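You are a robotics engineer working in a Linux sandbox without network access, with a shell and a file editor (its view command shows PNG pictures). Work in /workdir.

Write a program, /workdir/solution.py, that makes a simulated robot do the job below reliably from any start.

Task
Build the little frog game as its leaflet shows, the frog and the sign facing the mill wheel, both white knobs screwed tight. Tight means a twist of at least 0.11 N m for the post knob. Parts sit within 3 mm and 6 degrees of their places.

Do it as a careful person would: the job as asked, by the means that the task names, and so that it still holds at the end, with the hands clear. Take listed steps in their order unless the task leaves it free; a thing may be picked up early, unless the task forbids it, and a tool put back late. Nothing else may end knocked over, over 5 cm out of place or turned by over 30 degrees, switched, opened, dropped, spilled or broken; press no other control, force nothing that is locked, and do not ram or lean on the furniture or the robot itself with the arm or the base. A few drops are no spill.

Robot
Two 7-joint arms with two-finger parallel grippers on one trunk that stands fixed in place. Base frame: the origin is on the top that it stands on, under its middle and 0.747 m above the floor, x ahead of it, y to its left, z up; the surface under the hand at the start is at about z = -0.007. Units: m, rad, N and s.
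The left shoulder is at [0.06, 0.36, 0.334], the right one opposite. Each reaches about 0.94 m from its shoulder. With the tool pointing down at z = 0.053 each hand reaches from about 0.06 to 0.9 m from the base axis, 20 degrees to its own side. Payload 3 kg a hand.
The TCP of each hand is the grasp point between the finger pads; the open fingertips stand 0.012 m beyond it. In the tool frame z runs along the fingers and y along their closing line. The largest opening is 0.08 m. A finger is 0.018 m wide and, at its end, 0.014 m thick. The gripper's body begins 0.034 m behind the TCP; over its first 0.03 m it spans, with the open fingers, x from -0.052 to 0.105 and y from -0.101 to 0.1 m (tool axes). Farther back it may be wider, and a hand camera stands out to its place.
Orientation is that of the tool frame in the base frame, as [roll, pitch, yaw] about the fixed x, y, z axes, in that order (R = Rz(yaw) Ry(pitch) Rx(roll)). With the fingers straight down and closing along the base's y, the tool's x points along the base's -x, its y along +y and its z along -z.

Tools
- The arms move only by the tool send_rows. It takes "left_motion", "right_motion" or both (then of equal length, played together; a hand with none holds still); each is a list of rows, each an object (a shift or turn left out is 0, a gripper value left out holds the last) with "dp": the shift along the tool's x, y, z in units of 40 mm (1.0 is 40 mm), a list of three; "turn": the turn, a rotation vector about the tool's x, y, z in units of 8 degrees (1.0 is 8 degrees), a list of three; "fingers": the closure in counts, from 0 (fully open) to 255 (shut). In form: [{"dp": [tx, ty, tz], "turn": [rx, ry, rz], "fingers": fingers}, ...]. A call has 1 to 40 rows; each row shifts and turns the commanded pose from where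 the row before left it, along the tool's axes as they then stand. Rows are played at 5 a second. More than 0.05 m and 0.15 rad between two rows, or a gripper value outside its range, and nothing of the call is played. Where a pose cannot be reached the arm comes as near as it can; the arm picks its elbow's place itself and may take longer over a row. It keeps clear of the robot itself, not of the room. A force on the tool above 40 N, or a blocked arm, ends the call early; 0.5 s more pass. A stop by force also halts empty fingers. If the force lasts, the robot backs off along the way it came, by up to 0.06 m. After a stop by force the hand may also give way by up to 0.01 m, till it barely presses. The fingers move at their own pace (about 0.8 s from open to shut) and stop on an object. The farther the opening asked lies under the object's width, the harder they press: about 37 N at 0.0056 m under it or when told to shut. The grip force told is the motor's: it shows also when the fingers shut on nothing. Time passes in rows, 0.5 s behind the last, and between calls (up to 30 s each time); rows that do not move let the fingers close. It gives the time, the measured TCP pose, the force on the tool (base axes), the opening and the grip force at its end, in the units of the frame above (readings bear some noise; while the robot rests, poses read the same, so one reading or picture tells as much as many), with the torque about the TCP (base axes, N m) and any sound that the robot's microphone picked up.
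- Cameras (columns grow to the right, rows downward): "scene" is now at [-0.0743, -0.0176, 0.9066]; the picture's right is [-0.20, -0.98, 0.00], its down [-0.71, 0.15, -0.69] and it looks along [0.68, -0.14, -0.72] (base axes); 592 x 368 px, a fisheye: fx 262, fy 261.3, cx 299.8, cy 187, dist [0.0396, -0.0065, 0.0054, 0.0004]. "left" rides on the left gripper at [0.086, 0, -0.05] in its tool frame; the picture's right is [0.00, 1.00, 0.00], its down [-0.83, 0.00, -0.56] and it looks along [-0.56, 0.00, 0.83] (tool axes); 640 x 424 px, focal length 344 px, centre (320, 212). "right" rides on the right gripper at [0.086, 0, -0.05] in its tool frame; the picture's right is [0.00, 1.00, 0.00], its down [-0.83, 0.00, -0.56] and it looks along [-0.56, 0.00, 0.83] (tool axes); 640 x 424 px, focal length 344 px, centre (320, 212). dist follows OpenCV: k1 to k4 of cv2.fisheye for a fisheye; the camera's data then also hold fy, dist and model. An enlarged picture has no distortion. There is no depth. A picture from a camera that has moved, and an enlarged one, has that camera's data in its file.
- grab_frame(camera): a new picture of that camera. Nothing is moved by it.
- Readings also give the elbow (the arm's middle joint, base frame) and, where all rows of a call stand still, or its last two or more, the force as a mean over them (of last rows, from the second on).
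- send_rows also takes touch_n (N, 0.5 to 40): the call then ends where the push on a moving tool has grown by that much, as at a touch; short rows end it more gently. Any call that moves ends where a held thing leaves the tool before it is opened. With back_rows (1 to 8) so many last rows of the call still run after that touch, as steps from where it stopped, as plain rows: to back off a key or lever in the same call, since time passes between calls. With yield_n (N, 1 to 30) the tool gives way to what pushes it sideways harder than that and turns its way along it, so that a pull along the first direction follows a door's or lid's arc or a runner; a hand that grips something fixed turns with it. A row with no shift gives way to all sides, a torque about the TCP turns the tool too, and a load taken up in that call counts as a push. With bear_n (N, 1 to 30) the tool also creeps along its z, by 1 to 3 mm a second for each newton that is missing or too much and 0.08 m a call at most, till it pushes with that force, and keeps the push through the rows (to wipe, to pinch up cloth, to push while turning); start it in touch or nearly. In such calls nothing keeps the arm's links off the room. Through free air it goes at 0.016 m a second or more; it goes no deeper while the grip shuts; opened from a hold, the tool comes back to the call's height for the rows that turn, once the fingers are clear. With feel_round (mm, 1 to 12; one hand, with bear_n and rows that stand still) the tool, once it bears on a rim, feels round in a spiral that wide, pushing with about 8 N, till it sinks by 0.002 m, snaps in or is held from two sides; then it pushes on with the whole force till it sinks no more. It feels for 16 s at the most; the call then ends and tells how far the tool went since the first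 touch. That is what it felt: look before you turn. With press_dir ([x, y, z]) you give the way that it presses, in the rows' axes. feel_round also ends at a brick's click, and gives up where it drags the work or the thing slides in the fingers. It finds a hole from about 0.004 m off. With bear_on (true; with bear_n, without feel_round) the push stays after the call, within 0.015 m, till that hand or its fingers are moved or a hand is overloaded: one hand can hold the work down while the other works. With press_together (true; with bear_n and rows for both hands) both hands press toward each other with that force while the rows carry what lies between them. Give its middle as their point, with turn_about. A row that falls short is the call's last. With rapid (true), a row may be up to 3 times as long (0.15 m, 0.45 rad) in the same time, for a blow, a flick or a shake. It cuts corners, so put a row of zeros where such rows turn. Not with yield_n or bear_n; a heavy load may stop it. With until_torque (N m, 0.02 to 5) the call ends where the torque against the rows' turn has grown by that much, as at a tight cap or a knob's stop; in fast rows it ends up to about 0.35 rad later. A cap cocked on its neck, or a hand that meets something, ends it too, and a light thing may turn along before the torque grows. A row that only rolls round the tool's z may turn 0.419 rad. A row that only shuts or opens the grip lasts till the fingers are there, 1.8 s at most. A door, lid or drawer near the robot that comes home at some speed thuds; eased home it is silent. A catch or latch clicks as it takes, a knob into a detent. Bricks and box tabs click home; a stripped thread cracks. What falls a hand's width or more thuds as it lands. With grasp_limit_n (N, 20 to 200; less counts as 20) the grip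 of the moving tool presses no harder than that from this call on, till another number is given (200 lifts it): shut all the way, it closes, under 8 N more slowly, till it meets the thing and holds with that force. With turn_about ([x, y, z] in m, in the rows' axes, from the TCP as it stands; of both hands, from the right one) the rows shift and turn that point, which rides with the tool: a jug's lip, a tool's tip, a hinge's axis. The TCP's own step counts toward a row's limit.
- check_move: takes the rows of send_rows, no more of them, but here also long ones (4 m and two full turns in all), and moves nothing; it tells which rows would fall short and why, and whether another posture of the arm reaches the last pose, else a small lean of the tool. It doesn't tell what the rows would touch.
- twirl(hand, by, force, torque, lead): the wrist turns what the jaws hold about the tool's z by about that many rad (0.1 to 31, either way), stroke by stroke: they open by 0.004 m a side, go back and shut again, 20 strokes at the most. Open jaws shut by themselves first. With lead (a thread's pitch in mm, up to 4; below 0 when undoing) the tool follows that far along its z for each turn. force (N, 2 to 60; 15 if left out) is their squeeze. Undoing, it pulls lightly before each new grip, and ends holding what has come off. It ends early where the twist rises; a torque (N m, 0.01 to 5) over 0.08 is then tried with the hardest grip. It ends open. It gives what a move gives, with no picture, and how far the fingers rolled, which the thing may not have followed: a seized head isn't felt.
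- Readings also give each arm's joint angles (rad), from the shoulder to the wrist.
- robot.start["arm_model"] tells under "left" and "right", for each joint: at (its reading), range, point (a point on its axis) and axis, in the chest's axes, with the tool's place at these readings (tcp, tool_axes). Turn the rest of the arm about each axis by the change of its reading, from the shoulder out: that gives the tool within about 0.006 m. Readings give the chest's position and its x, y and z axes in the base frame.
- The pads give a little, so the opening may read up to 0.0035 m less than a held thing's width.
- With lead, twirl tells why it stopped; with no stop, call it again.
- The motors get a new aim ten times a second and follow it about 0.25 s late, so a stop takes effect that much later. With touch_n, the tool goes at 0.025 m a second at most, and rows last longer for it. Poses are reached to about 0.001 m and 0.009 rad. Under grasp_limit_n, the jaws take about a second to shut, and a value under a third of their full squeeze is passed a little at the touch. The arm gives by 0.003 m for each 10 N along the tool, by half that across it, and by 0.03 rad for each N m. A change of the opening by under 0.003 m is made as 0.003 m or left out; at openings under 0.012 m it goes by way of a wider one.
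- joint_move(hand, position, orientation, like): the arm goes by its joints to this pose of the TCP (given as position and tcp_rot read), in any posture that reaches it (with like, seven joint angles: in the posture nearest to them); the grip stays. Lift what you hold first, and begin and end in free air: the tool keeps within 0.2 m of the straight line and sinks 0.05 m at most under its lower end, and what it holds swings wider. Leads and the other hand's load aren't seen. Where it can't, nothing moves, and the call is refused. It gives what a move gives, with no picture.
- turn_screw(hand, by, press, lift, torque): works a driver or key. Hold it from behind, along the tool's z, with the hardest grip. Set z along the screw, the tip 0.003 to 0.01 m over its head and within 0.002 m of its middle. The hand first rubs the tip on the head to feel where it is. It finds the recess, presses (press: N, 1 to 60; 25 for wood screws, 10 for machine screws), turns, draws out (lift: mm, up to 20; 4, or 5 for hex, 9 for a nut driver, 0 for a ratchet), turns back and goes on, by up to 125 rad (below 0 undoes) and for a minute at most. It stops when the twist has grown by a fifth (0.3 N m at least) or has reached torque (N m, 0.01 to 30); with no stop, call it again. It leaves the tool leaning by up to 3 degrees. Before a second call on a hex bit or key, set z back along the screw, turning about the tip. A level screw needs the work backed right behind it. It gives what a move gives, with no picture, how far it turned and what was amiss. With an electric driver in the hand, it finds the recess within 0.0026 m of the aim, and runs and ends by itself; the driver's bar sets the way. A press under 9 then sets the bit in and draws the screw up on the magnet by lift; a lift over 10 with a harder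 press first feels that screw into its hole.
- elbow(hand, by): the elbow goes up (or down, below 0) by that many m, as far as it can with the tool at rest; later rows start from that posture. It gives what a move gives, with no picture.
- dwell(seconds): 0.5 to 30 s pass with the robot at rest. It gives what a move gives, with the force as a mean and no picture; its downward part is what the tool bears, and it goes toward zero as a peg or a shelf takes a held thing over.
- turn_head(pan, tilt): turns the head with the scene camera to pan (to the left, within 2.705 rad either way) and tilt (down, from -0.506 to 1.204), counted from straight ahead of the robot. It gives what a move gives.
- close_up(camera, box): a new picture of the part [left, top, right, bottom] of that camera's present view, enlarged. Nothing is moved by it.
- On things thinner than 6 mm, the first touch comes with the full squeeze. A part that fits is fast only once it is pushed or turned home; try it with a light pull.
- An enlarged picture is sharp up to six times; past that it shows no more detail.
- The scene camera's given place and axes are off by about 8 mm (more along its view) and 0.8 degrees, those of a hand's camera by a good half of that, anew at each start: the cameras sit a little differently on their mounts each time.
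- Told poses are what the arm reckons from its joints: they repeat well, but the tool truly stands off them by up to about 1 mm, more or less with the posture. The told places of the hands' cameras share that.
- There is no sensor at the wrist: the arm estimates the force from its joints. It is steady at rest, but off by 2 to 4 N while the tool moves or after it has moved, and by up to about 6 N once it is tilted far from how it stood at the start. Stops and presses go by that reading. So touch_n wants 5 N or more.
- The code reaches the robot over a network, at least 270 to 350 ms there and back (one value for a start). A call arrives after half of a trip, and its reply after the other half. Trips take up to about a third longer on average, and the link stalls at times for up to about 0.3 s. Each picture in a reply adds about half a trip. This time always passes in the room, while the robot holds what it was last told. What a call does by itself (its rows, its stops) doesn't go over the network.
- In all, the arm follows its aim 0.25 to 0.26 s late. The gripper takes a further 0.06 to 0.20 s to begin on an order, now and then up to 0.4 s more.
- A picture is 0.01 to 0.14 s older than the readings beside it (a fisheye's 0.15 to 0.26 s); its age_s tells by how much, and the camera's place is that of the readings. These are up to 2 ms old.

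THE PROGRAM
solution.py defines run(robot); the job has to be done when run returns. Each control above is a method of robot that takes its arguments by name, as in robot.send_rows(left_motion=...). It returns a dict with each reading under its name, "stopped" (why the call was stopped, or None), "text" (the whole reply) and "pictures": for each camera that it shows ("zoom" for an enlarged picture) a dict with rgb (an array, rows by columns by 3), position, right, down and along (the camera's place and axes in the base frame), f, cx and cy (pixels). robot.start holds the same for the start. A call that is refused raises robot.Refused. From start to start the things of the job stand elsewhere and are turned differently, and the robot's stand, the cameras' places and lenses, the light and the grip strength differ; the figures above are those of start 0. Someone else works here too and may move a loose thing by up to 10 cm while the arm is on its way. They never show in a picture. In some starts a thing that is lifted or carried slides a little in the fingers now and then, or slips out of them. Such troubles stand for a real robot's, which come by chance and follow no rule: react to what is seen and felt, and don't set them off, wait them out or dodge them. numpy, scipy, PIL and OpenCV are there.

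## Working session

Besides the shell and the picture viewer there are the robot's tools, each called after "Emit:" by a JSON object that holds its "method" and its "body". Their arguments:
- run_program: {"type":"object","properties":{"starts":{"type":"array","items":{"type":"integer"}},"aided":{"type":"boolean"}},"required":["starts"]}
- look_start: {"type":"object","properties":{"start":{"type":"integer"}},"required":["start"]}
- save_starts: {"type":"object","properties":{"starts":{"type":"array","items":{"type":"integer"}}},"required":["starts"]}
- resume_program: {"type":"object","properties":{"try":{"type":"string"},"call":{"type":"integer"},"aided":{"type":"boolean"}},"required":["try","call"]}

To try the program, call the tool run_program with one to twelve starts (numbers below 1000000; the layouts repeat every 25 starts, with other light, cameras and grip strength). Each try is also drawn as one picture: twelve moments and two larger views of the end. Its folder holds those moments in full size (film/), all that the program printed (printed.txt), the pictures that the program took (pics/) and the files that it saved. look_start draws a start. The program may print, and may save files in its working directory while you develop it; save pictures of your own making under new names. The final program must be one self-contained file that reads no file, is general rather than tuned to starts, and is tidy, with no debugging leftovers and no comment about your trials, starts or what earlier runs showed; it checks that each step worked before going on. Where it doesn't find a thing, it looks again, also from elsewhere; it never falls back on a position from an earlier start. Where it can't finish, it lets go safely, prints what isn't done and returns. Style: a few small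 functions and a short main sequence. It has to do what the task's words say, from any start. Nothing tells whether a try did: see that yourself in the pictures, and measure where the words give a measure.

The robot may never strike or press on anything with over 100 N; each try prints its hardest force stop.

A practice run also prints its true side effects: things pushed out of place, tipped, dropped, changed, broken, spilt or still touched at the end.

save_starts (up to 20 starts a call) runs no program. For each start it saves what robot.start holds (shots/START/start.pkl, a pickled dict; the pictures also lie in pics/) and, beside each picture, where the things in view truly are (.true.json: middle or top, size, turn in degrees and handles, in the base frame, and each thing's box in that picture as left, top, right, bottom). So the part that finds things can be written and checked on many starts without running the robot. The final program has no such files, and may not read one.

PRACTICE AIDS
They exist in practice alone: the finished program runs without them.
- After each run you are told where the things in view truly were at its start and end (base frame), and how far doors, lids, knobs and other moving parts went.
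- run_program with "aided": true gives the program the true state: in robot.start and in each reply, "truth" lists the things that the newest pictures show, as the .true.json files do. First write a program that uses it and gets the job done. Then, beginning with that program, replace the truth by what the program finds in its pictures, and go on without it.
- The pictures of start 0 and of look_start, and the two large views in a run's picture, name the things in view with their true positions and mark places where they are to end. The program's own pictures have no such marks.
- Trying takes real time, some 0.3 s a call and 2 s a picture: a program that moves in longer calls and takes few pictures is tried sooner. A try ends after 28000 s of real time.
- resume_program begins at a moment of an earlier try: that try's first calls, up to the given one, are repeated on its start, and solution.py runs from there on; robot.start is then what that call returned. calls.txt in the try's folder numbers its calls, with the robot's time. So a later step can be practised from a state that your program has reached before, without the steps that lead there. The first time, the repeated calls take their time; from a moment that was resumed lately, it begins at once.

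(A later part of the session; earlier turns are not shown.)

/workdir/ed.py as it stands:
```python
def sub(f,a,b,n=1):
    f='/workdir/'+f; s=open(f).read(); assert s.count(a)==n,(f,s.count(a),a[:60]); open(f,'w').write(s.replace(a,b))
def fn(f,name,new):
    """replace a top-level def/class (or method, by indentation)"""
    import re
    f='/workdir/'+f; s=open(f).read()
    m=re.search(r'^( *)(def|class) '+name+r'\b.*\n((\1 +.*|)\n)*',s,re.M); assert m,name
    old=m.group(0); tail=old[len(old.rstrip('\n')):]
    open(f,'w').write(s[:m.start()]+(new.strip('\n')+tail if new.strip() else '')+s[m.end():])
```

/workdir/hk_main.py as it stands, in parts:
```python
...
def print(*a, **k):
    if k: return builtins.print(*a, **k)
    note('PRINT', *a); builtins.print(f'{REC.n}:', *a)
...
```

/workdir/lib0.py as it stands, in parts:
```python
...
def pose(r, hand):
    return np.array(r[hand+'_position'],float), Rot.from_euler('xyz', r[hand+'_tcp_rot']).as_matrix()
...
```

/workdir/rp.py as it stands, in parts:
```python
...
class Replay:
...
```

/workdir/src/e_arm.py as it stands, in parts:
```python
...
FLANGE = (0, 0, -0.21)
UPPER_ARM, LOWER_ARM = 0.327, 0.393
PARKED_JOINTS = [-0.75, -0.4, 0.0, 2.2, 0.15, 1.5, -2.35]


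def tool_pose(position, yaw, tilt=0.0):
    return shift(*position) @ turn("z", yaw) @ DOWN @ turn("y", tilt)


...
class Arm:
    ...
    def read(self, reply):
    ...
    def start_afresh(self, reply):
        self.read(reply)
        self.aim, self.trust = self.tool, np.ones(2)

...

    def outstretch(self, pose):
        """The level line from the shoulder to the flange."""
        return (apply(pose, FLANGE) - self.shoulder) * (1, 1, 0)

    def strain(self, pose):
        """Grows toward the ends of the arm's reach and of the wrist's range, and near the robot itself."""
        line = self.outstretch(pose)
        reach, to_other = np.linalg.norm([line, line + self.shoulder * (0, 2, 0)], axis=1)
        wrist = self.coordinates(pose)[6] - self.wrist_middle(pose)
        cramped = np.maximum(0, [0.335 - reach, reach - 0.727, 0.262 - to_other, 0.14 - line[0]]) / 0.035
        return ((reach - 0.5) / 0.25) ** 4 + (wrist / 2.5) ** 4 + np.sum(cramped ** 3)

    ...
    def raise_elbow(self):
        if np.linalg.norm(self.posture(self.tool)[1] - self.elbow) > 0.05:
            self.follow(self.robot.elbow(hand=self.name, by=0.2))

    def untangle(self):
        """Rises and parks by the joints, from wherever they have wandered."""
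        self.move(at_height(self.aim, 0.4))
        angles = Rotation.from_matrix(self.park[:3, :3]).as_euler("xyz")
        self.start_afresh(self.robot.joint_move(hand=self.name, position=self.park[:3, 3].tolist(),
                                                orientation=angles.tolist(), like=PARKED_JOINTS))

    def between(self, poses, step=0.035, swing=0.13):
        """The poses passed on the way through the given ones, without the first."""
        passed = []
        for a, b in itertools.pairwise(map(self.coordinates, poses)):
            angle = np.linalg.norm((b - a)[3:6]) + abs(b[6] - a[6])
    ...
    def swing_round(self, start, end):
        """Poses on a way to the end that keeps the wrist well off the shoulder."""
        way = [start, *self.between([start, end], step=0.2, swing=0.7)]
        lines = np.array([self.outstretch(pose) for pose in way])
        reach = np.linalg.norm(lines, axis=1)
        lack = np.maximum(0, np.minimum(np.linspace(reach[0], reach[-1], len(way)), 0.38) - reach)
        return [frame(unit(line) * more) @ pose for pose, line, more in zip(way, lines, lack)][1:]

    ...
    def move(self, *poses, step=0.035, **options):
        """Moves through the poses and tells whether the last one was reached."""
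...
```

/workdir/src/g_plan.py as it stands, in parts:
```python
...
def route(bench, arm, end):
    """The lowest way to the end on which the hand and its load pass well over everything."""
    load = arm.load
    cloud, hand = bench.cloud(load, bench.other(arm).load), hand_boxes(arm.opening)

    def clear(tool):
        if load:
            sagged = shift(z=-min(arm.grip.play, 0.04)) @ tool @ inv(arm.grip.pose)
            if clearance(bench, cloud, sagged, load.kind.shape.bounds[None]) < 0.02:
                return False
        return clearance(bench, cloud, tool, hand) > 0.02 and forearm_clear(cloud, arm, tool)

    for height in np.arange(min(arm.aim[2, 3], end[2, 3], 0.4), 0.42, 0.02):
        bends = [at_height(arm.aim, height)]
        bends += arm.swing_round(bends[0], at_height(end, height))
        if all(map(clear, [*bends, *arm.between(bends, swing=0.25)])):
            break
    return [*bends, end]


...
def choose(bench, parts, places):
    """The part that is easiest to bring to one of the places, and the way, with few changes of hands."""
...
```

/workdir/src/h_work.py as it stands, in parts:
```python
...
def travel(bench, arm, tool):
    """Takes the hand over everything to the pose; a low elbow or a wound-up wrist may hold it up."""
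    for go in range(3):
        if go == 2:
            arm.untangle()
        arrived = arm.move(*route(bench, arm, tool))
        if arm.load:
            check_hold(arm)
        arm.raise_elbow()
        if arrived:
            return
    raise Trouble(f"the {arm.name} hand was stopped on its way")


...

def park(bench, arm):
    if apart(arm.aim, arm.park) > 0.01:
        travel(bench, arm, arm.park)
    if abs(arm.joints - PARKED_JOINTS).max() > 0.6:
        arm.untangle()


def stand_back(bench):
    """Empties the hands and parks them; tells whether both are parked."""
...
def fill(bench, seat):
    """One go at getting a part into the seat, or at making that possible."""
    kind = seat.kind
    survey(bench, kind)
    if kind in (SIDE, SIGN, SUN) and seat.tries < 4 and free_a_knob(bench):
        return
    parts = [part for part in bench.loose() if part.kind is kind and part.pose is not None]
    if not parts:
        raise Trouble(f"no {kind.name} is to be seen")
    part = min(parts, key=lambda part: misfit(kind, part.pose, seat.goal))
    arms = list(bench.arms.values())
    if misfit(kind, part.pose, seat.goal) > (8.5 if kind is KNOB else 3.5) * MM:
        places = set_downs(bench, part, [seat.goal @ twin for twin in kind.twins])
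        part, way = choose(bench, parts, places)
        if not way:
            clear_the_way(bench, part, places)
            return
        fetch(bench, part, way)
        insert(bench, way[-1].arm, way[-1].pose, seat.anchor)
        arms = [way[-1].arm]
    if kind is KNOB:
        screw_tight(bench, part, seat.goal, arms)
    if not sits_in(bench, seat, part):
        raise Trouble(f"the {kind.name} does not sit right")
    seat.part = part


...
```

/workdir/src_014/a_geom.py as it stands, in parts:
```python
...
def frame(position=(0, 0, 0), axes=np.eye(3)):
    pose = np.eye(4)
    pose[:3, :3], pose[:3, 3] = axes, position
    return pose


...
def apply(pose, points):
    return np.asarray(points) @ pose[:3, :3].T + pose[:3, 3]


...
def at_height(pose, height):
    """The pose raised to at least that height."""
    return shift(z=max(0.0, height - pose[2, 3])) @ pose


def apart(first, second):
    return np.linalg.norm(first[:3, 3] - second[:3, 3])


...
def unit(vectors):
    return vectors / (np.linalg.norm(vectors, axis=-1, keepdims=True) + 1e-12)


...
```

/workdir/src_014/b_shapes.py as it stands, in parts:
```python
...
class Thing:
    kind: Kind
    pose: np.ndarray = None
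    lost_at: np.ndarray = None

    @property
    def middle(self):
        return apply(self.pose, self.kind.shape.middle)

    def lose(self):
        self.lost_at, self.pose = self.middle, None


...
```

```bash
cd /workdir && cat > t9.py <<'E'
exec(open('rp.py').read())
r=Replay('016_start27')
for n in (666,667,668,669):
    e=r.log[n]; rep=e[3]; print(n,e[1],rep['time_s'],rep['right_position'],np.round(np.degrees(rep['right_tcp_rot'])),rep['right_joint angles'],rep['right_elbow'],rep['right_ft_force'])
print(r.log[669][3]['text'][:600])
for d in sorted(glob.glob('runs/01[46]_*')):
    r=Replay(d[5:])
    for n,e in r.log.items():
        if e[1]=='joint_move':
            h=e[2]['hand']; p=r.log[n-1][3]
            print(d[5:],n,h[0],np.round(p[h+'_joint angles'],1),np.round(p[h+'_elbow'],2),e[3] if isinstance(e[3],str) else round(e[3]['time_s']-p['time_s'],1))
E
python t9.py | sed -E 's/ +/ /g; s/_start/_/'
```

```text
666 send_rows 1182.9 [0.3812, -0.6001, 0.4404] [180. 13. -90.] [-2.122, 1.393, 2.217, 2.107, -0.801, 1.957, -1.312] [-0.0421, -0.652, 0.439] [0.2, -1.2, -0.6]
667 elbow 1184.9 [0.3816, -0.5996, 0.4405] [180. 13. -90.] [-2.772, 0.686, 2.306, 2.185, -0.274, 1.541, -1.873] [-0.0649, -0.4739, 0.6127] [-0.4, -0.7, -0.9]
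668 send_rows 1186.0 [0.3813, -0.6, 0.4404] [180. 13. -90.] [-2.77, 0.688, 2.304, 2.183, -0.276, 1.541, -1.871] [-0.0649, -0.4739, 0.6127] [-0.3, -0.8, -0.7]
669 joint_move 1188.4 [0.4601, -0.5546, 0.3912] [165. 24. -93.] [-2.264, 0.354, 1.85, 1.974, -0.023, 1.658, -1.902] [0.0651, -0.4779, 0.6381] [-0.5, -1.4, -0.3]
time_s: 1188.4
left_position: [0.3797, 0.5999, 0.44]
left_tcp_rot: [-3.138, 0.223, 1.569]
left_ft_force: [-1.3, 1.5, -0.4]
left_ft_torque: [-0.27, -0.25, 0.2]
left_grip_width: 0.08
left_gripper_force: 0.2
left_joint angles: [-0.339, -0.436, -0.321, 2.199, 0.045, 1.494, -2.201]
left_elbow: [-0.008, 0.3642, 0.653]
right_position: [0.4601, -0.5546, 0.3912]
right_tcp_rot: [2.878, 0.424, -1.623]
right_ft_force: [-0.5, -1.4, -0.3]
right_ft_torque: [0.13, -0.4, -0.03]
right_grip_width: 0.0167
right_gripper_force: 0.0
right_joint angles: [-2.264, 0.354, 1.85, 1.974, -0.023, 1.658, -1.902]
right_elbow:
014_0 220 l [-2.8 0.7 2.3 2.2 -0.2 1.5 -1.9] [-0.06 0.46 0.62] 5.8
014_10 126 l [-2.9 0.6 2.4 2.2 -0.2 1.5 -1.9] [-0.06 0.46 0.62] 5.9
014_10 219 r [-2.9 0.6 2.4 2.2 -0.2 1.5 -1.9] [-0.06 -0.46 0.62] 5.2
014_10 313 l [-1.5 0.6 2.3 2.7 -0.1 -0. -2.6] [0.13 0.49 0.63] 6.1
014_10 332 l [ 1.3 -0.6 -1.3 2.4 -2.8 -0.6 -0.1] [0.09 0.54 0.6 ] 5.2
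014_10 685 r [-2.9 0.6 2.4 2.2 -0.2 1.5 -1.9] [-0.06 -0.46 0.62] 5.0
014_10 751 r [-2.9 0.7 2.4 2.2 -0.2 1.5 -1.9] [-0.06 -0.46 0.62] 5.1
014_10 817 r [-2.8 0.7 2.3 2.2 -0.2 1.5 -1.9] [-0.06 -0.46 0.62] 5.1
014_10 883 r [-2.8 0.7 2.3 2.2 -0.3 1.5 -1.9] [-0.07 -0.47 0.61] 5.0
014_10 949 r [-2.8 0.7 2.3 2.2 -0.2 1.5 -1.9] [-0.06 -0.46 0.62] 6.6
014_10 1015 r [-2.8 0.7 2.3 2.2 -0.3 1.5 -1.9] [-0.06 -0.47 0.62] 5.6
014_11 77 r [-0.1 -0.5 -0.5 2.2 -0. 1.5 -2.1] [-0.03 -0.39 0.65] 1.9
014_2 79 r [-0.1 -0.5 -0.5 2.2 -0. 1.5 -2.1] [-0.02 -0.39 0.65] 1.9
014_2 129 l [-0.1 -0.5 -0.5 2.2 -0. 1.5 -2.1] [-0.03 0.39 0.65] 2.0
014_2 198 l [-2.8 0.7 2.3 2.2 -0.3 1.5 -1.9] [-0.06 0.47 0.62] 5.0
014_2 371 r [-0.1 -0.5 -0.5 2.2 -0. 1.5 -2.1] [-0.02 -0.39 0.65] 1.9
014_3 79 l [-0.1 -0.5 -0.5 2.2 -0. 1.5 -2.1] [-0.02 0.39 0.65] 2.0
014_3 172 r [-0.1 -0.5 -0.5 2.2 -0. 1.5 -2.1] [-0.03 -0.39 0.65] 2.0
014_3 280 r [ 0.9 0.5 0.3 1.9 -0.1 0.5 -3.5] [ 0.16 -0.17 0.58] 3.7
014_3 516 r [-0.1 -0.5 -0.5 2.2 -0. 1.5 -2.1] [-0.02 -0.39 0.65] 1.9
014_5 243 l [-2.8 0.6 2.3 2.2 -0.2 1.5 -1.9] [-0.06 0.46 0.62] 5.5
014_5 272 r [ 0.9 0.5 0.4 1.7 -0.2 0.8 -2.9] [ 0.17 -0.17 0.57] 3.8
014_5 300 r [-2.8 0.7 2.3 2.2 -0.3 1.5 -1.9] [-0.06 -0.47 0.62] 5.8
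014_5 423 l [-0.1 -0.5 -0.5 2.2 -0. 1.5 -2.1] [-0.03 0.39 0.65] 1.9
014_6 266 l [-0.1 -0.5 -0.5 2.2 -0. 1.5 -2.1] [-0.03 0.39 0.65] 2.0
014_7 56 l [ 0.4 -0.7 -0.8 2.2 -0.3 1.5 -1.9] [-0.07 0.48 0.61] 2.8
014_7 154 l [-2.9 0.6 2.4 2.2 -0.2 1.5 -1.9] [-0.06 0.46 0.62] 5.4
014_8 126 l [-2.8 0.6 2.4 2.2 -0.2 1.5 -1.9] [-0.06 0.46 0.62] 5.0
016_25 199 l [-0.1 -0.5 -0.5 2.2 -0. 1.5 -2.1] [-0.03 0.39 0.65] 2.0
016_25 360 r [-2.9 0.6 2.4 2.2 -0.2 1.5 -1.9] [-0.06 -0.46 0.62] 5.4
016_25 364 l [-2.8 0.7 2.3 2.2 -0.2 1.5 -1.9] [-0.06 0.46 0.62] 5.5
016_26 237 l [-1.5 1. 1.6 2.4 -2.8 -0.6 2.1] [0.16 0.61 0.52] 8.8
016_27 669 r [-2.8 0.7 2.3 2.2 -0.3 1.5 -1.9] [-0.06 -0.47 0.61] 2.4
016_28 59 l [ 0.2 -0.6 -0.7 2.2 -0.2 1.5 -2. ] [-0.05 0.43 0.63] 2.5
016_28 158 l [-2.8 0.6 2.4 2.2 -0.2 1.5 -1.9] [-0.06 0.46 0.62] 5.0
016_28 241 l [-2.8 0.7 2.3 2.2 -0.2 1.5 -1.9] [-0.06 0.46 0.62] 5.3
016_28 334 r [-2.8 0.7 2.3 2.2 -0.2 1.5 -1.9] [-0.06 -0.46 0.62] 4.9
016_28 422 r [-2.8 0.7 2.3 2.2 -0.3 1.5 -1.9] [-0.07 -0.47 0.61] 5.2
016_28 645 r [-2.8 0.7 2.3 2.2 -0.3 1.5 -1.9] [-0.06 -0.47 0.62] 5.8
016_28 1278 r [-2.1 1.5 2.2 2.1 -0.8 2. -1.3] [-0.03 -0.66 0.42] 5.5
016_29 61 r [ 0.2 -0.6 -0.7 2.2 -0.2 1.5 -2. ] [-0.05 -0.43 0.63] 2.4
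016_29 179 l [-2.8 0.7 2.3 2.2 -0.3 1.5 -1.9] [-0.07 0.47 0.61] 4.9
016_29 424 l [-0.1 -0.5 -0.5 2.2 -0. 1.5 -2.1] [-0.02 0.39 0.65] 1.9
016_29 560 l [-2.8 0.7 2.4 2.2 -0.2 1.5 -1.9] [-0.06 0.46 0.62] 5.4
016_30 250 l [-2.8 0.6 2.3 2.2 -0.2 1.5 -1.9] [-0.06 0.46 0.62] 5.2
016_30 278 r [ 1. 0.5 0.3 1.7 -0.1 0.8 -3. ] [ 0.16 -0.16 0.57] 4.3
016_30 306 r [-2.8 0.7 2.3 2.2 -0.3 1.5 -1.9] [-0.06 -0.47 0.62] 5.1
016_30 640 r [ 0.3 -0.1 0.2 1.9 0.2 1.5 -2.2] [ 0.1 -0.33 0.66] 2.8
016_30 873 l [-0.1 -0.5 -0.5 2.2 -0. 1.5 -2.1] [-0.03 0.39 0.65] 1.9
016_31 57 l [ 0.5 -0.8 -0.9 2.2 -0.4 1.6 -1.7] [-0.08 0.52 0.58] 3.1
016_31 179 l [-0.1 -0.5 -0.5 2.2 -0. 1.5 -2.1] [-0.02 0.39 0.65] 2.0
016_31 233 l [-2.9 0.6 2.4 2.2 -0.2 1.5 -1.9] [-0.06 0.46 0.62] 5.7
016_31 260 l [-0.1 -0.5 -0.5 2.2 -0. 1.5 -2.1] [-0.03 0.39 0.65] 1.9
016_31 316 l [-2.8 0.7 2.3 2.2 -0.2 1.5 -1.9] [-0.06 0.46 0.62] 5.1
016_31 344 l [-0.1 -0.5 -0.5 2.2 -0. 1.5 -2.1] [-0.03 0.38 0.65] 1.9
016_31 436 r [-2.8 0.7 2.3 2.2 -0.2 1.5 -1.9] [-0.06 -0.46 0.62] 5.5
016_31 463 r [ 0.8 0.6 0.6 1.6 -0.4 1.1 -0.2] [ 0.2 -0.16 0.56] 4.1
016_31 863 r [-0.1 -0.5 -0.5 2.2 -0. 1.5 -2.1] [-0.02 -0.39 0.65] 2.0
016_31 975 l [-2.9 0.7 2.4 2.2 -0.2 1.5 -1.9] [-0.06 0.46 0.62] 5.6
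016_34 126 l [-2.8 0.7 2.3 2.2 -0.3 1.5 -1.9] [-0.06 0.47 0.62] 5.0
016_34 205 l [-0.1 -0.5 -0.5 2.2 -0. 1.5 -2.1] [-0.02 0.39 0.65] 1.9
016_34 434 r [-2.8 0.6 2.4 2.2 -0.2 1.5 -1.9] [-0.06 -0.46 0.62] 5.8
016_34 438 l [-0.1 -0.5 -0.5 2.2 -0. 1.5 -2.1] [-0.02 0.39 0.65] 1.9
016_34 559 l [-2.8 0.6 2.3 2.2 -0.2 1.5 -1.9] [-0.06 0.46 0.62] 5.2
016_34 621 l [-2.8 0.7 2.3 2.2 -0.2 1.5 -1.9] [-0.06 0.46 0.62] 5.4
016_34 918 l [-2.8 0.6 2.3 2.2 -0.2 1.5 -1.9] [-0.06 0.46 0.62] 5.4
016_35 80 l [-0.1 -0.5 -0.5 2.2 -0. 1.5 -2.1] [-0.03 0.39 0.65] 2.0
016_35 346 l [-1.9 0.6 2.1 2.4 -2.8 -0.6 0.4] [0.09 0.52 0.62] 7.1
016_35 353 r [-1.3 0.7 2.1 2.8 0. -0.3 -2.9] [ 0.17 -0.52 0.6 ] it found no way there; nothing moved
016_35 364 r [-1.4 -0.5 0.5 2.2 0.4 1.6 -2.5] [ 0.08 -0.27 0.65] 2.1
016_35 434 l [-2.8 0.7 2.3 2.2 -0.2 1.5 -1.9] [-0.06 0.46 0.62] 5.4
016_35 533 l [-2.8 0.7 2.3 2.2 -0.3 1.5 -1.9] [-0.07 0.47 0.61] 4.8
```

```bash
cd /workdir && ls runs/016_start27/film; python - <<'E'
import cv2,glob,numpy as np
f=sorted(glob.glob('/workdir/runs/016_start27/film/*'))
a=cv2.imread('/workdir/runs/016_start27/film.png');print(a.shape)
h=a.shape[0]
b=a[int(h*0.6):]
s=cv2.imread('/workdir/runs/016_start27/pics/000_scene.png')
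b=cv2.resize(b,None,fx=1100/b.shape[1],fy=1100/b.shape[1],interpolation=cv2.INTER_AREA)
c=np.zeros((s.shape[0],1100,3),np.uint8);c[:,:s.shape[1]]=s
cv2.imwrite('/workdir/v/a.png',np.vstack([b,c]))
E
```

```text
00_0s.png
01_25s.png
02_114s.png
03_150s.png
04_217s.png
05_273s.png
06_384s.png
07_479s.png
08_669s.png
09_831s.png
10_1126s.png
11_1190s.png
(1000, 1280, 3)
```

View /workdir/v/a.png

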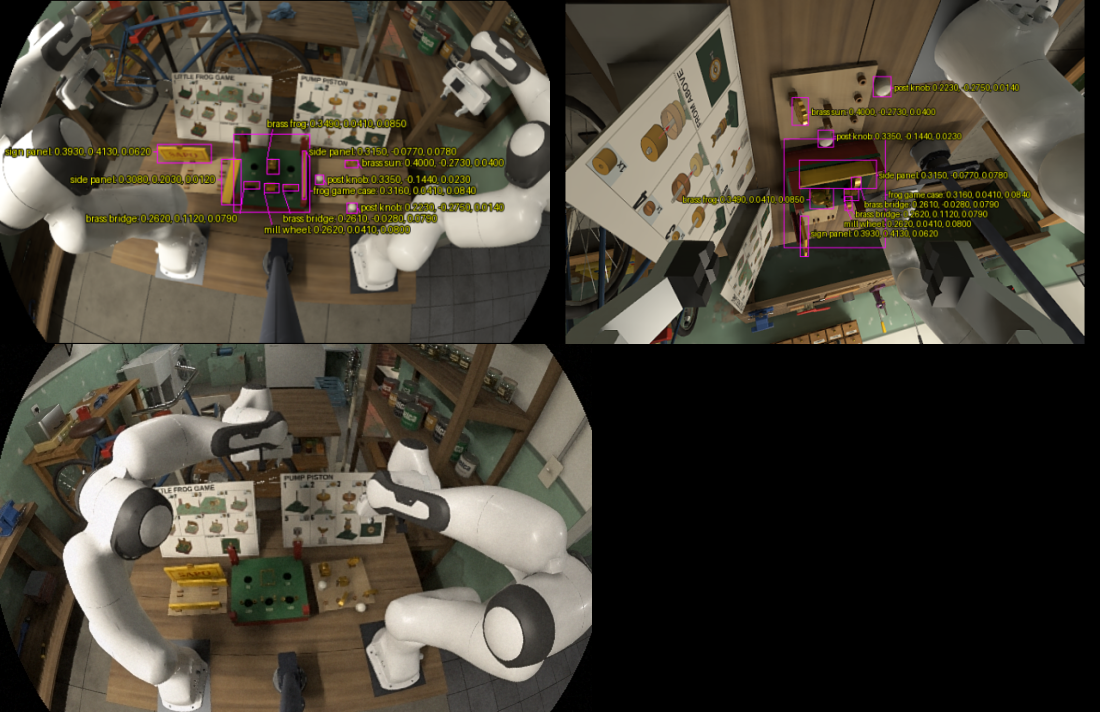

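```bash
cd /workdir && cat > e1.py <<'E'
from ed import *
fn('src/e_arm.py','untangle','''
    def untangle(self):
        """Unwinds the joints high over the middle of the table, where the upper arm stands upright."""
        middle = tool_pose((0.56, 0.2 * self.side, 0.44), -45 * self.side)
        risen = at_height(self.aim, 0.4)
        self.move(risen, *self.swing_round(risen, middle))
        self.raise_elbow()
        angles = Rotation.from_matrix(middle[:3, :3]).as_euler("xyz")
        self.start_afresh(self.robot.joint_move(hand=self.name, position=middle[:3, 3].tolist(),
                                                orientation=angles.tolist(), like=UNWOUND_JOINTS))
''')
sub('src/e_arm.py','''PARKED_JOINTS = [-0.75, -0.4, 0.0, 2.2, 0.15, 1.5, -2.35]
''','''PARKED_JOINTS = [-0.75, -0.4, 0.0, 2.2, 0.15, 1.5, -2.35]
UNWOUND_JOINTS = [0.3, -0.05, 0.0, 1.9, 0.0, 1.3, -0.5]
''')
fn('src/h_work.py','park','''
def park(bench, arm):
    if apart(arm.aim, arm.park) > 0.01:
        travel(bench, arm, arm.park)
    if abs(arm.joints - PARKED_JOINTS).max() > 1.3:
        arm.untangle()
        travel(bench, arm, arm.park)
''')
sub('src/b_shapes.py','''    lost_at: np.ndarray = None
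''','''    lost_at: np.ndarray = None
    tries: int = 0
''')
sub('src/h_work.py','''        part, way = choose(bench, parts, places)
''','''        fewest = min(part.tries for part in parts)
        part, way = choose(bench, [part for part in parts if part.tries < fewest + 3], places)
        part.tries += 1
''')
E
python e1.py && python mv.py 016_start35 335 366 | cut -c1-200 | sed -E 's/ +/ /g'; python mv.py 016_start31 455 466 | cut -c1-200 | sed -E 's/ +/ /g'
```

```text
335 r send_ 5 [444. -46. 306.] [-146. 46. -17.] [ 0.47 -0.02 -0.08 2.29 1. 1.28 -2.72] 
337 r send_ 12 [425. -13. 281.] [-146. 46. -17.] [ 0.51 0.01 -0.03 2.32 1.07 1.19 -2.74] 
338 r send_ 1 [425. -14. 281.] [-146. 46. -17.] [ 0.51 0.01 -0.03 2.32 1.07 1.19 -2.74] 
339 l send_ 1 [420. 2. 279.] [123. -13. 16.] [-0.99 0.68 1.61 2.38 -2.8 0.04 0.13] 
340 l send_ 8 [377. 94. 342.] [123. -13. 16.] [-1.66 0.69 2.02 2.6 -2.46 -0.19 -0.23] 
341 l send_ 22 [417. 199. 362.] [131. 2. 25.] [-1.82 0.6 2.05 2.37 -2.85 -0.57 0.41] OOR: row 6 (row 6: joint 5, 6 at its end (1 is at the shoulder); short by 0.023 m and 0.07 rad)
342 l elbow 0 [417. 199. 362.] [132. 2. 25.] [-1.82 0.6 2.05 2.37 -2.85 -0.57 0.41] OOR: row 1
343 l send_ 17 [416. 201. 362.] [131. 2. 26.] [-1.84 0.6 2.06 2.37 -2.85 -0.57 0.42] OOR: row 2 (row 2: joint 5, 6 at its end (1 is at the shoulder); short by 0.027 m and 0.087 rad)
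344 l elbow 0 [417. 201. 362.] [132. 2. 26.] [-1.84 0.6 2.06 2.37 -2.85 -0.57 0.42] OOR: row 1
345 l send_ 2 [417. 200. 366.] [131. 2. 26.] [-1.85 0.59 2.08 2.37 -2.85 -0.57 0.43] OOR: row 1 (row 1: joint 5, 6 at its end (1 is at the shoulder); short by 0.015 m and 0.0 rad)
346 l joint 0 [380. 600. 440.] [-180. 13. 90.] [-0.66 -0.41 -0.05 2.2 0.15 1.51 -2.3 ] 
347 l send_ 3 [380. 600. 440.] [-180. 13. 90.] [-0.66 -0.41 -0.05 2.19 0.15 1.51 -2.3 ] 
348 r send_ 17 [421. -1. 280.] [-118. -30. -6.] [-0.89 0.87 1.57 2.8 0.02 -0.57 -3.14] OOR: row 16 (row 16: joint 6 at its end (1 is at the shoulder); short by 0.001 m and 0.105 rad)
349 r elbow 0 [421. -1. 280.] [-118. -30. -6.] [-0.89 0.85 1.56 2.8 -0.01 -0.57 -3.1 ] OOR: row 1
350 r send_ 4 [420. -1. 280.] [-118. -30. -6.] [-0.89 0.84 1.54 2.8 -0.06 -0.57 -3.08] OOR: row 2 (row 2: joint 6 at its end (1 is at the shoulder); short by 0.001 m and 0.07 rad)
351 r elbow 0 [420. -1. 280.] [-118. -30. -6.] [-0.89 0.84 1.54 2.8 -0.05 -0.57 -3.08] OOR: row 1
352 r send_ 4 [420. -2. 400.] [-118. -30. -6.] [-1.32 0.72 2.07 2.76 0.01 -0.26 -2.85] 
353 it found no way there; nothing moved
354 l send_ 1 [380. 600. 440.] [-180. 13. 90.] [-0.66 -0.41 -0.06 2.2 0.15 1.5 -2.3 ] 
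356 r send_ 38 [ 434. -514. 64.] [-180. -0. -150.] [-2.5 -0.38 2.28 2.63 0.86 0.38 -1.52] 
357 r elbow 0 [ 434. -514. 64.] [-180. 0. -150.] [-2.64 -0.32 2.4 2.65 0.72 0.32 -1.43] OOR: row 1
358 r send_ 14 [ 435. -514. 12.] [-180. -0. -150.] [-2.49 -0.65 2.34 2.52 1.29 0.46 -1.82] stopped in row 14 (right hand): the force on the tool changed by as much as was asked; the commanded 
359 r send_ 1 [ 435. -514. 12.] [-180. -0. -150.] [-2.49 -0.65 2.34 2.52 1.3 0.46 -1.82] 
360 r send_ 5 [ 435. -514. 72.] [-180. 0. -150.] [-2.26 -0.49 2.07 2.62 1.03 0.5 -1.64] 
361 r send_ 14 [ 380. -602. 440.] [-180. 13. -90.] [-1.48 -0.51 0.6 2.17 0.41 1.6 -2.57] 
362 r elbow 0 [ 380. -602. 440.] [-180. 13. -90.] [-1.36 -0.48 0.51 2.18 0.36 1.57 -2.52] OOR: row 1
363 r send_ 1 [ 380. -602. 440.] [-180. 13. -90.] [-1.36 -0.48 0.51 2.18 0.36 1.57 -2.52] 
364 r joint 0 [ 380. -600. 440.] [180. 13. -90.] [-0.7 -0.41 -0.02 2.2 0.16 1.51 -2.31] 
365 r send_ 1 [ 380. -600. 440.] [-180. 13. -90.] [-0.7 -0.41 -0.02 2.2 0.16 1.51 -2.31] 
455 r send_ 12 [269. 268. 43.] [-180. -5. -82.] [ 0.9 0.84 0.41 1.65 -0.48 0.83 -0.18] 
456 r send_ 1 [269. 268. 43.] [-180. -5. -82.] [ 0.9 0.84 0.41 1.65 -0.48 0.83 -0.18] 
457 r send_ 9 [269. 268. 88.] [-180. -5. -82.] [ 0.88 0.76 0.44 1.67 -0.44 0.89 -0.19] 
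458 r send_ 23 [269. 268. 200.] [180. -5. -82.] [ 0.7 0.64 0.68 1.64 -0.47 1.12 -0.18] OOR: row 4 (row 4: the arm would meet the other arm; short by 0.016 m and 0.0 rad)
459 r elbow 0 [269. 268. 200.] [180. -5. -82.] [ 0.78 0.6 0.57 1.65 -0.39 1.09 -0.22] OOR: row 1
460 r send_ 20 [269. 268. 200.] [180. -5. -82.] [ 0.78 0.6 0.57 1.65 -0.39 1.09 -0.22] OOR: row 1 (row 1: the arm would meet the other arm; short by 0.018 m and 0.0 rad)
461 r elbow 0 [269. 268. 200.] [180. -5. -82.] [ 0.78 0.6 0.57 1.65 -0.39 1.09 -0.22] OOR: row 1
462 r send_ 6 [269. 268. 200.] [180. -5. -82.] [ 0.78 0.6 0.57 1.65 -0.39 1.09 -0.22] OOR: row 1 (row 1: the arm would meet the other arm; short by 0.033 m and 0.0 rad)
463 r joint 0 [ 379. -600. 440.] [-180. 13. -90.] [-0.74 -0.41 0. 2.2 0.17 1.51 -2.33] 
464 r send_ 22 [ 312. -123. 155.] [-180. 0. -170.] [-0.43 -0.85 1.39 2.8 1.13 0.96 -0.19] 
465 r elbow 0 [ 312. -124. 155.] [-180. 0. -170.] [ 0.39 -0.27 0.42 2.89 0.22 0.51 0.43] OOR: row 1
```

```bash
cd /workdir && cat > e1.py <<'E'
from ed import *
sub('src/e_arm.py','''    def outstretch(self, pose):
        """The level line from the shoulder to the flange."""
        return (apply(pose, FLANGE) - self.shoulder) * (1, 1, 0)
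''','''    def outstretch(self, pose):
        """The level lines to the flange from this arm's shoulder and from the other one."""
        return (apply(pose, FLANGE) - self.shoulder * [(1, 1, 1), (1, -1, 1)]) * (1, 1, 0)

    def risen(self, pose, height):
        """The pose raised to at least that height, giving way to the other shoulder as it rises."""
        line, rise = self.outstretch(pose)[1], max(0.0, height - pose[2, 3])
        return frame(rise * Z + unit(line) * np.clip(0.28 - np.linalg.norm(line), 0, 0.4 * rise)) @ pose
''')
sub('src/e_arm.py','''        line = self.outstretch(pose)
        reach, to_other = np.linalg.norm([line, line + self.shoulder * (0, 2, 0)], axis=1)
''','''        lines = self.outstretch(pose)
        reach, to_other = np.linalg.norm(lines, axis=1)
''')
sub('src/e_arm.py','0.14 - line[0]]','0.14 - lines[0, 0]]')
sub('src/e_arm.py','lines = np.array([self.outstretch(pose) for pose in way])','lines = np.array([self.outstretch(pose)[0] for pose in way])')
sub('src/e_arm.py','risen = at_height(self.aim, 0.4)','risen = self.risen(self.aim, 0.4)')
sub('src/g_plan.py','''        bends = [at_height(arm.aim, height)]
        bends += arm.swing_round(bends[0], at_height(end, height))''','''        bends = [arm.risen(arm.aim, height)]
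        bends += arm.swing_round(bends[0], arm.risen(end, height))''')
E
python e1.py && grep -n "outstretch" src/*.py && cat t4.py && OMP_NUM_THREADS=1 python t4.py 016_start31:8 && python build.py hk_main.py
```

```text
src/e_arm.py:70:    def outstretch(self, pose):
src/e_arm.py:76:        line, rise = self.outstretch(pose)[1], max(0.0, height - pose[2, 3])
src/e_arm.py:81:        lines = self.outstretch(pose)
src/e_arm.py:133:        lines = np.array([self.outstretch(pose)[0] for pose in way])
"""plan at snapshots: run:k,k"""
exec(open('rp.py').read())
import warnings; warnings.simplefilter('ignore')
Arm.can_reach=lambda self,*p: True
def ln(h): return 180-slant(h.tool)
def desc(w): return f"{total_cost(w):.1f} "+''.join(h.arm.name[0] for h in w[::2])+' '+'/'.join(f"{ln(h):.0f}" for h in w)+' w'+'/'.join(f"{h.grip.width*1e3:.0f}" for h in w[::2])+' g'+'/'.join(f"{gap_between_hands(a.grip,b.grip)*1e3:.0f}" for a,b in zip(w[1::2],w[2::2]))+' s'+'/'.join(f"{h.arm.strain(h.tool):.1f}" for h in w)
if __name__=='__main__':
  for a in sys.argv[1:]:
    run,ks=a.split(':')
    for k in map(int,ks.split(',')):
        r,b=bench_at(run,k); seat=b.empty_seats()[0]
        try: survey(b,seat.kind)
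        except Done as e: print('done',e)
        parts=[p for p in b.loose() if p.kind is seat.kind and p.pose is not None]; t0=time.time()
        if not parts: continue
        places=set_downs(b,parts[0],[seat.goal@t for t in seat.kind.twins]); part,way=choose(b,parts,places)
        print(run,k,seat.kind.name,show(part.pose),desc(way) if way else 'NO',round(time.time()-t0),flush=True)
016_start31 8 bridge [358.6 487.5   7.6] [-96.6   2.8 -54.6] 10.4 lr 9/53/53/0 w6/14 g11 s1.2/0.0/0.4/0.0 3
1945 lines
```

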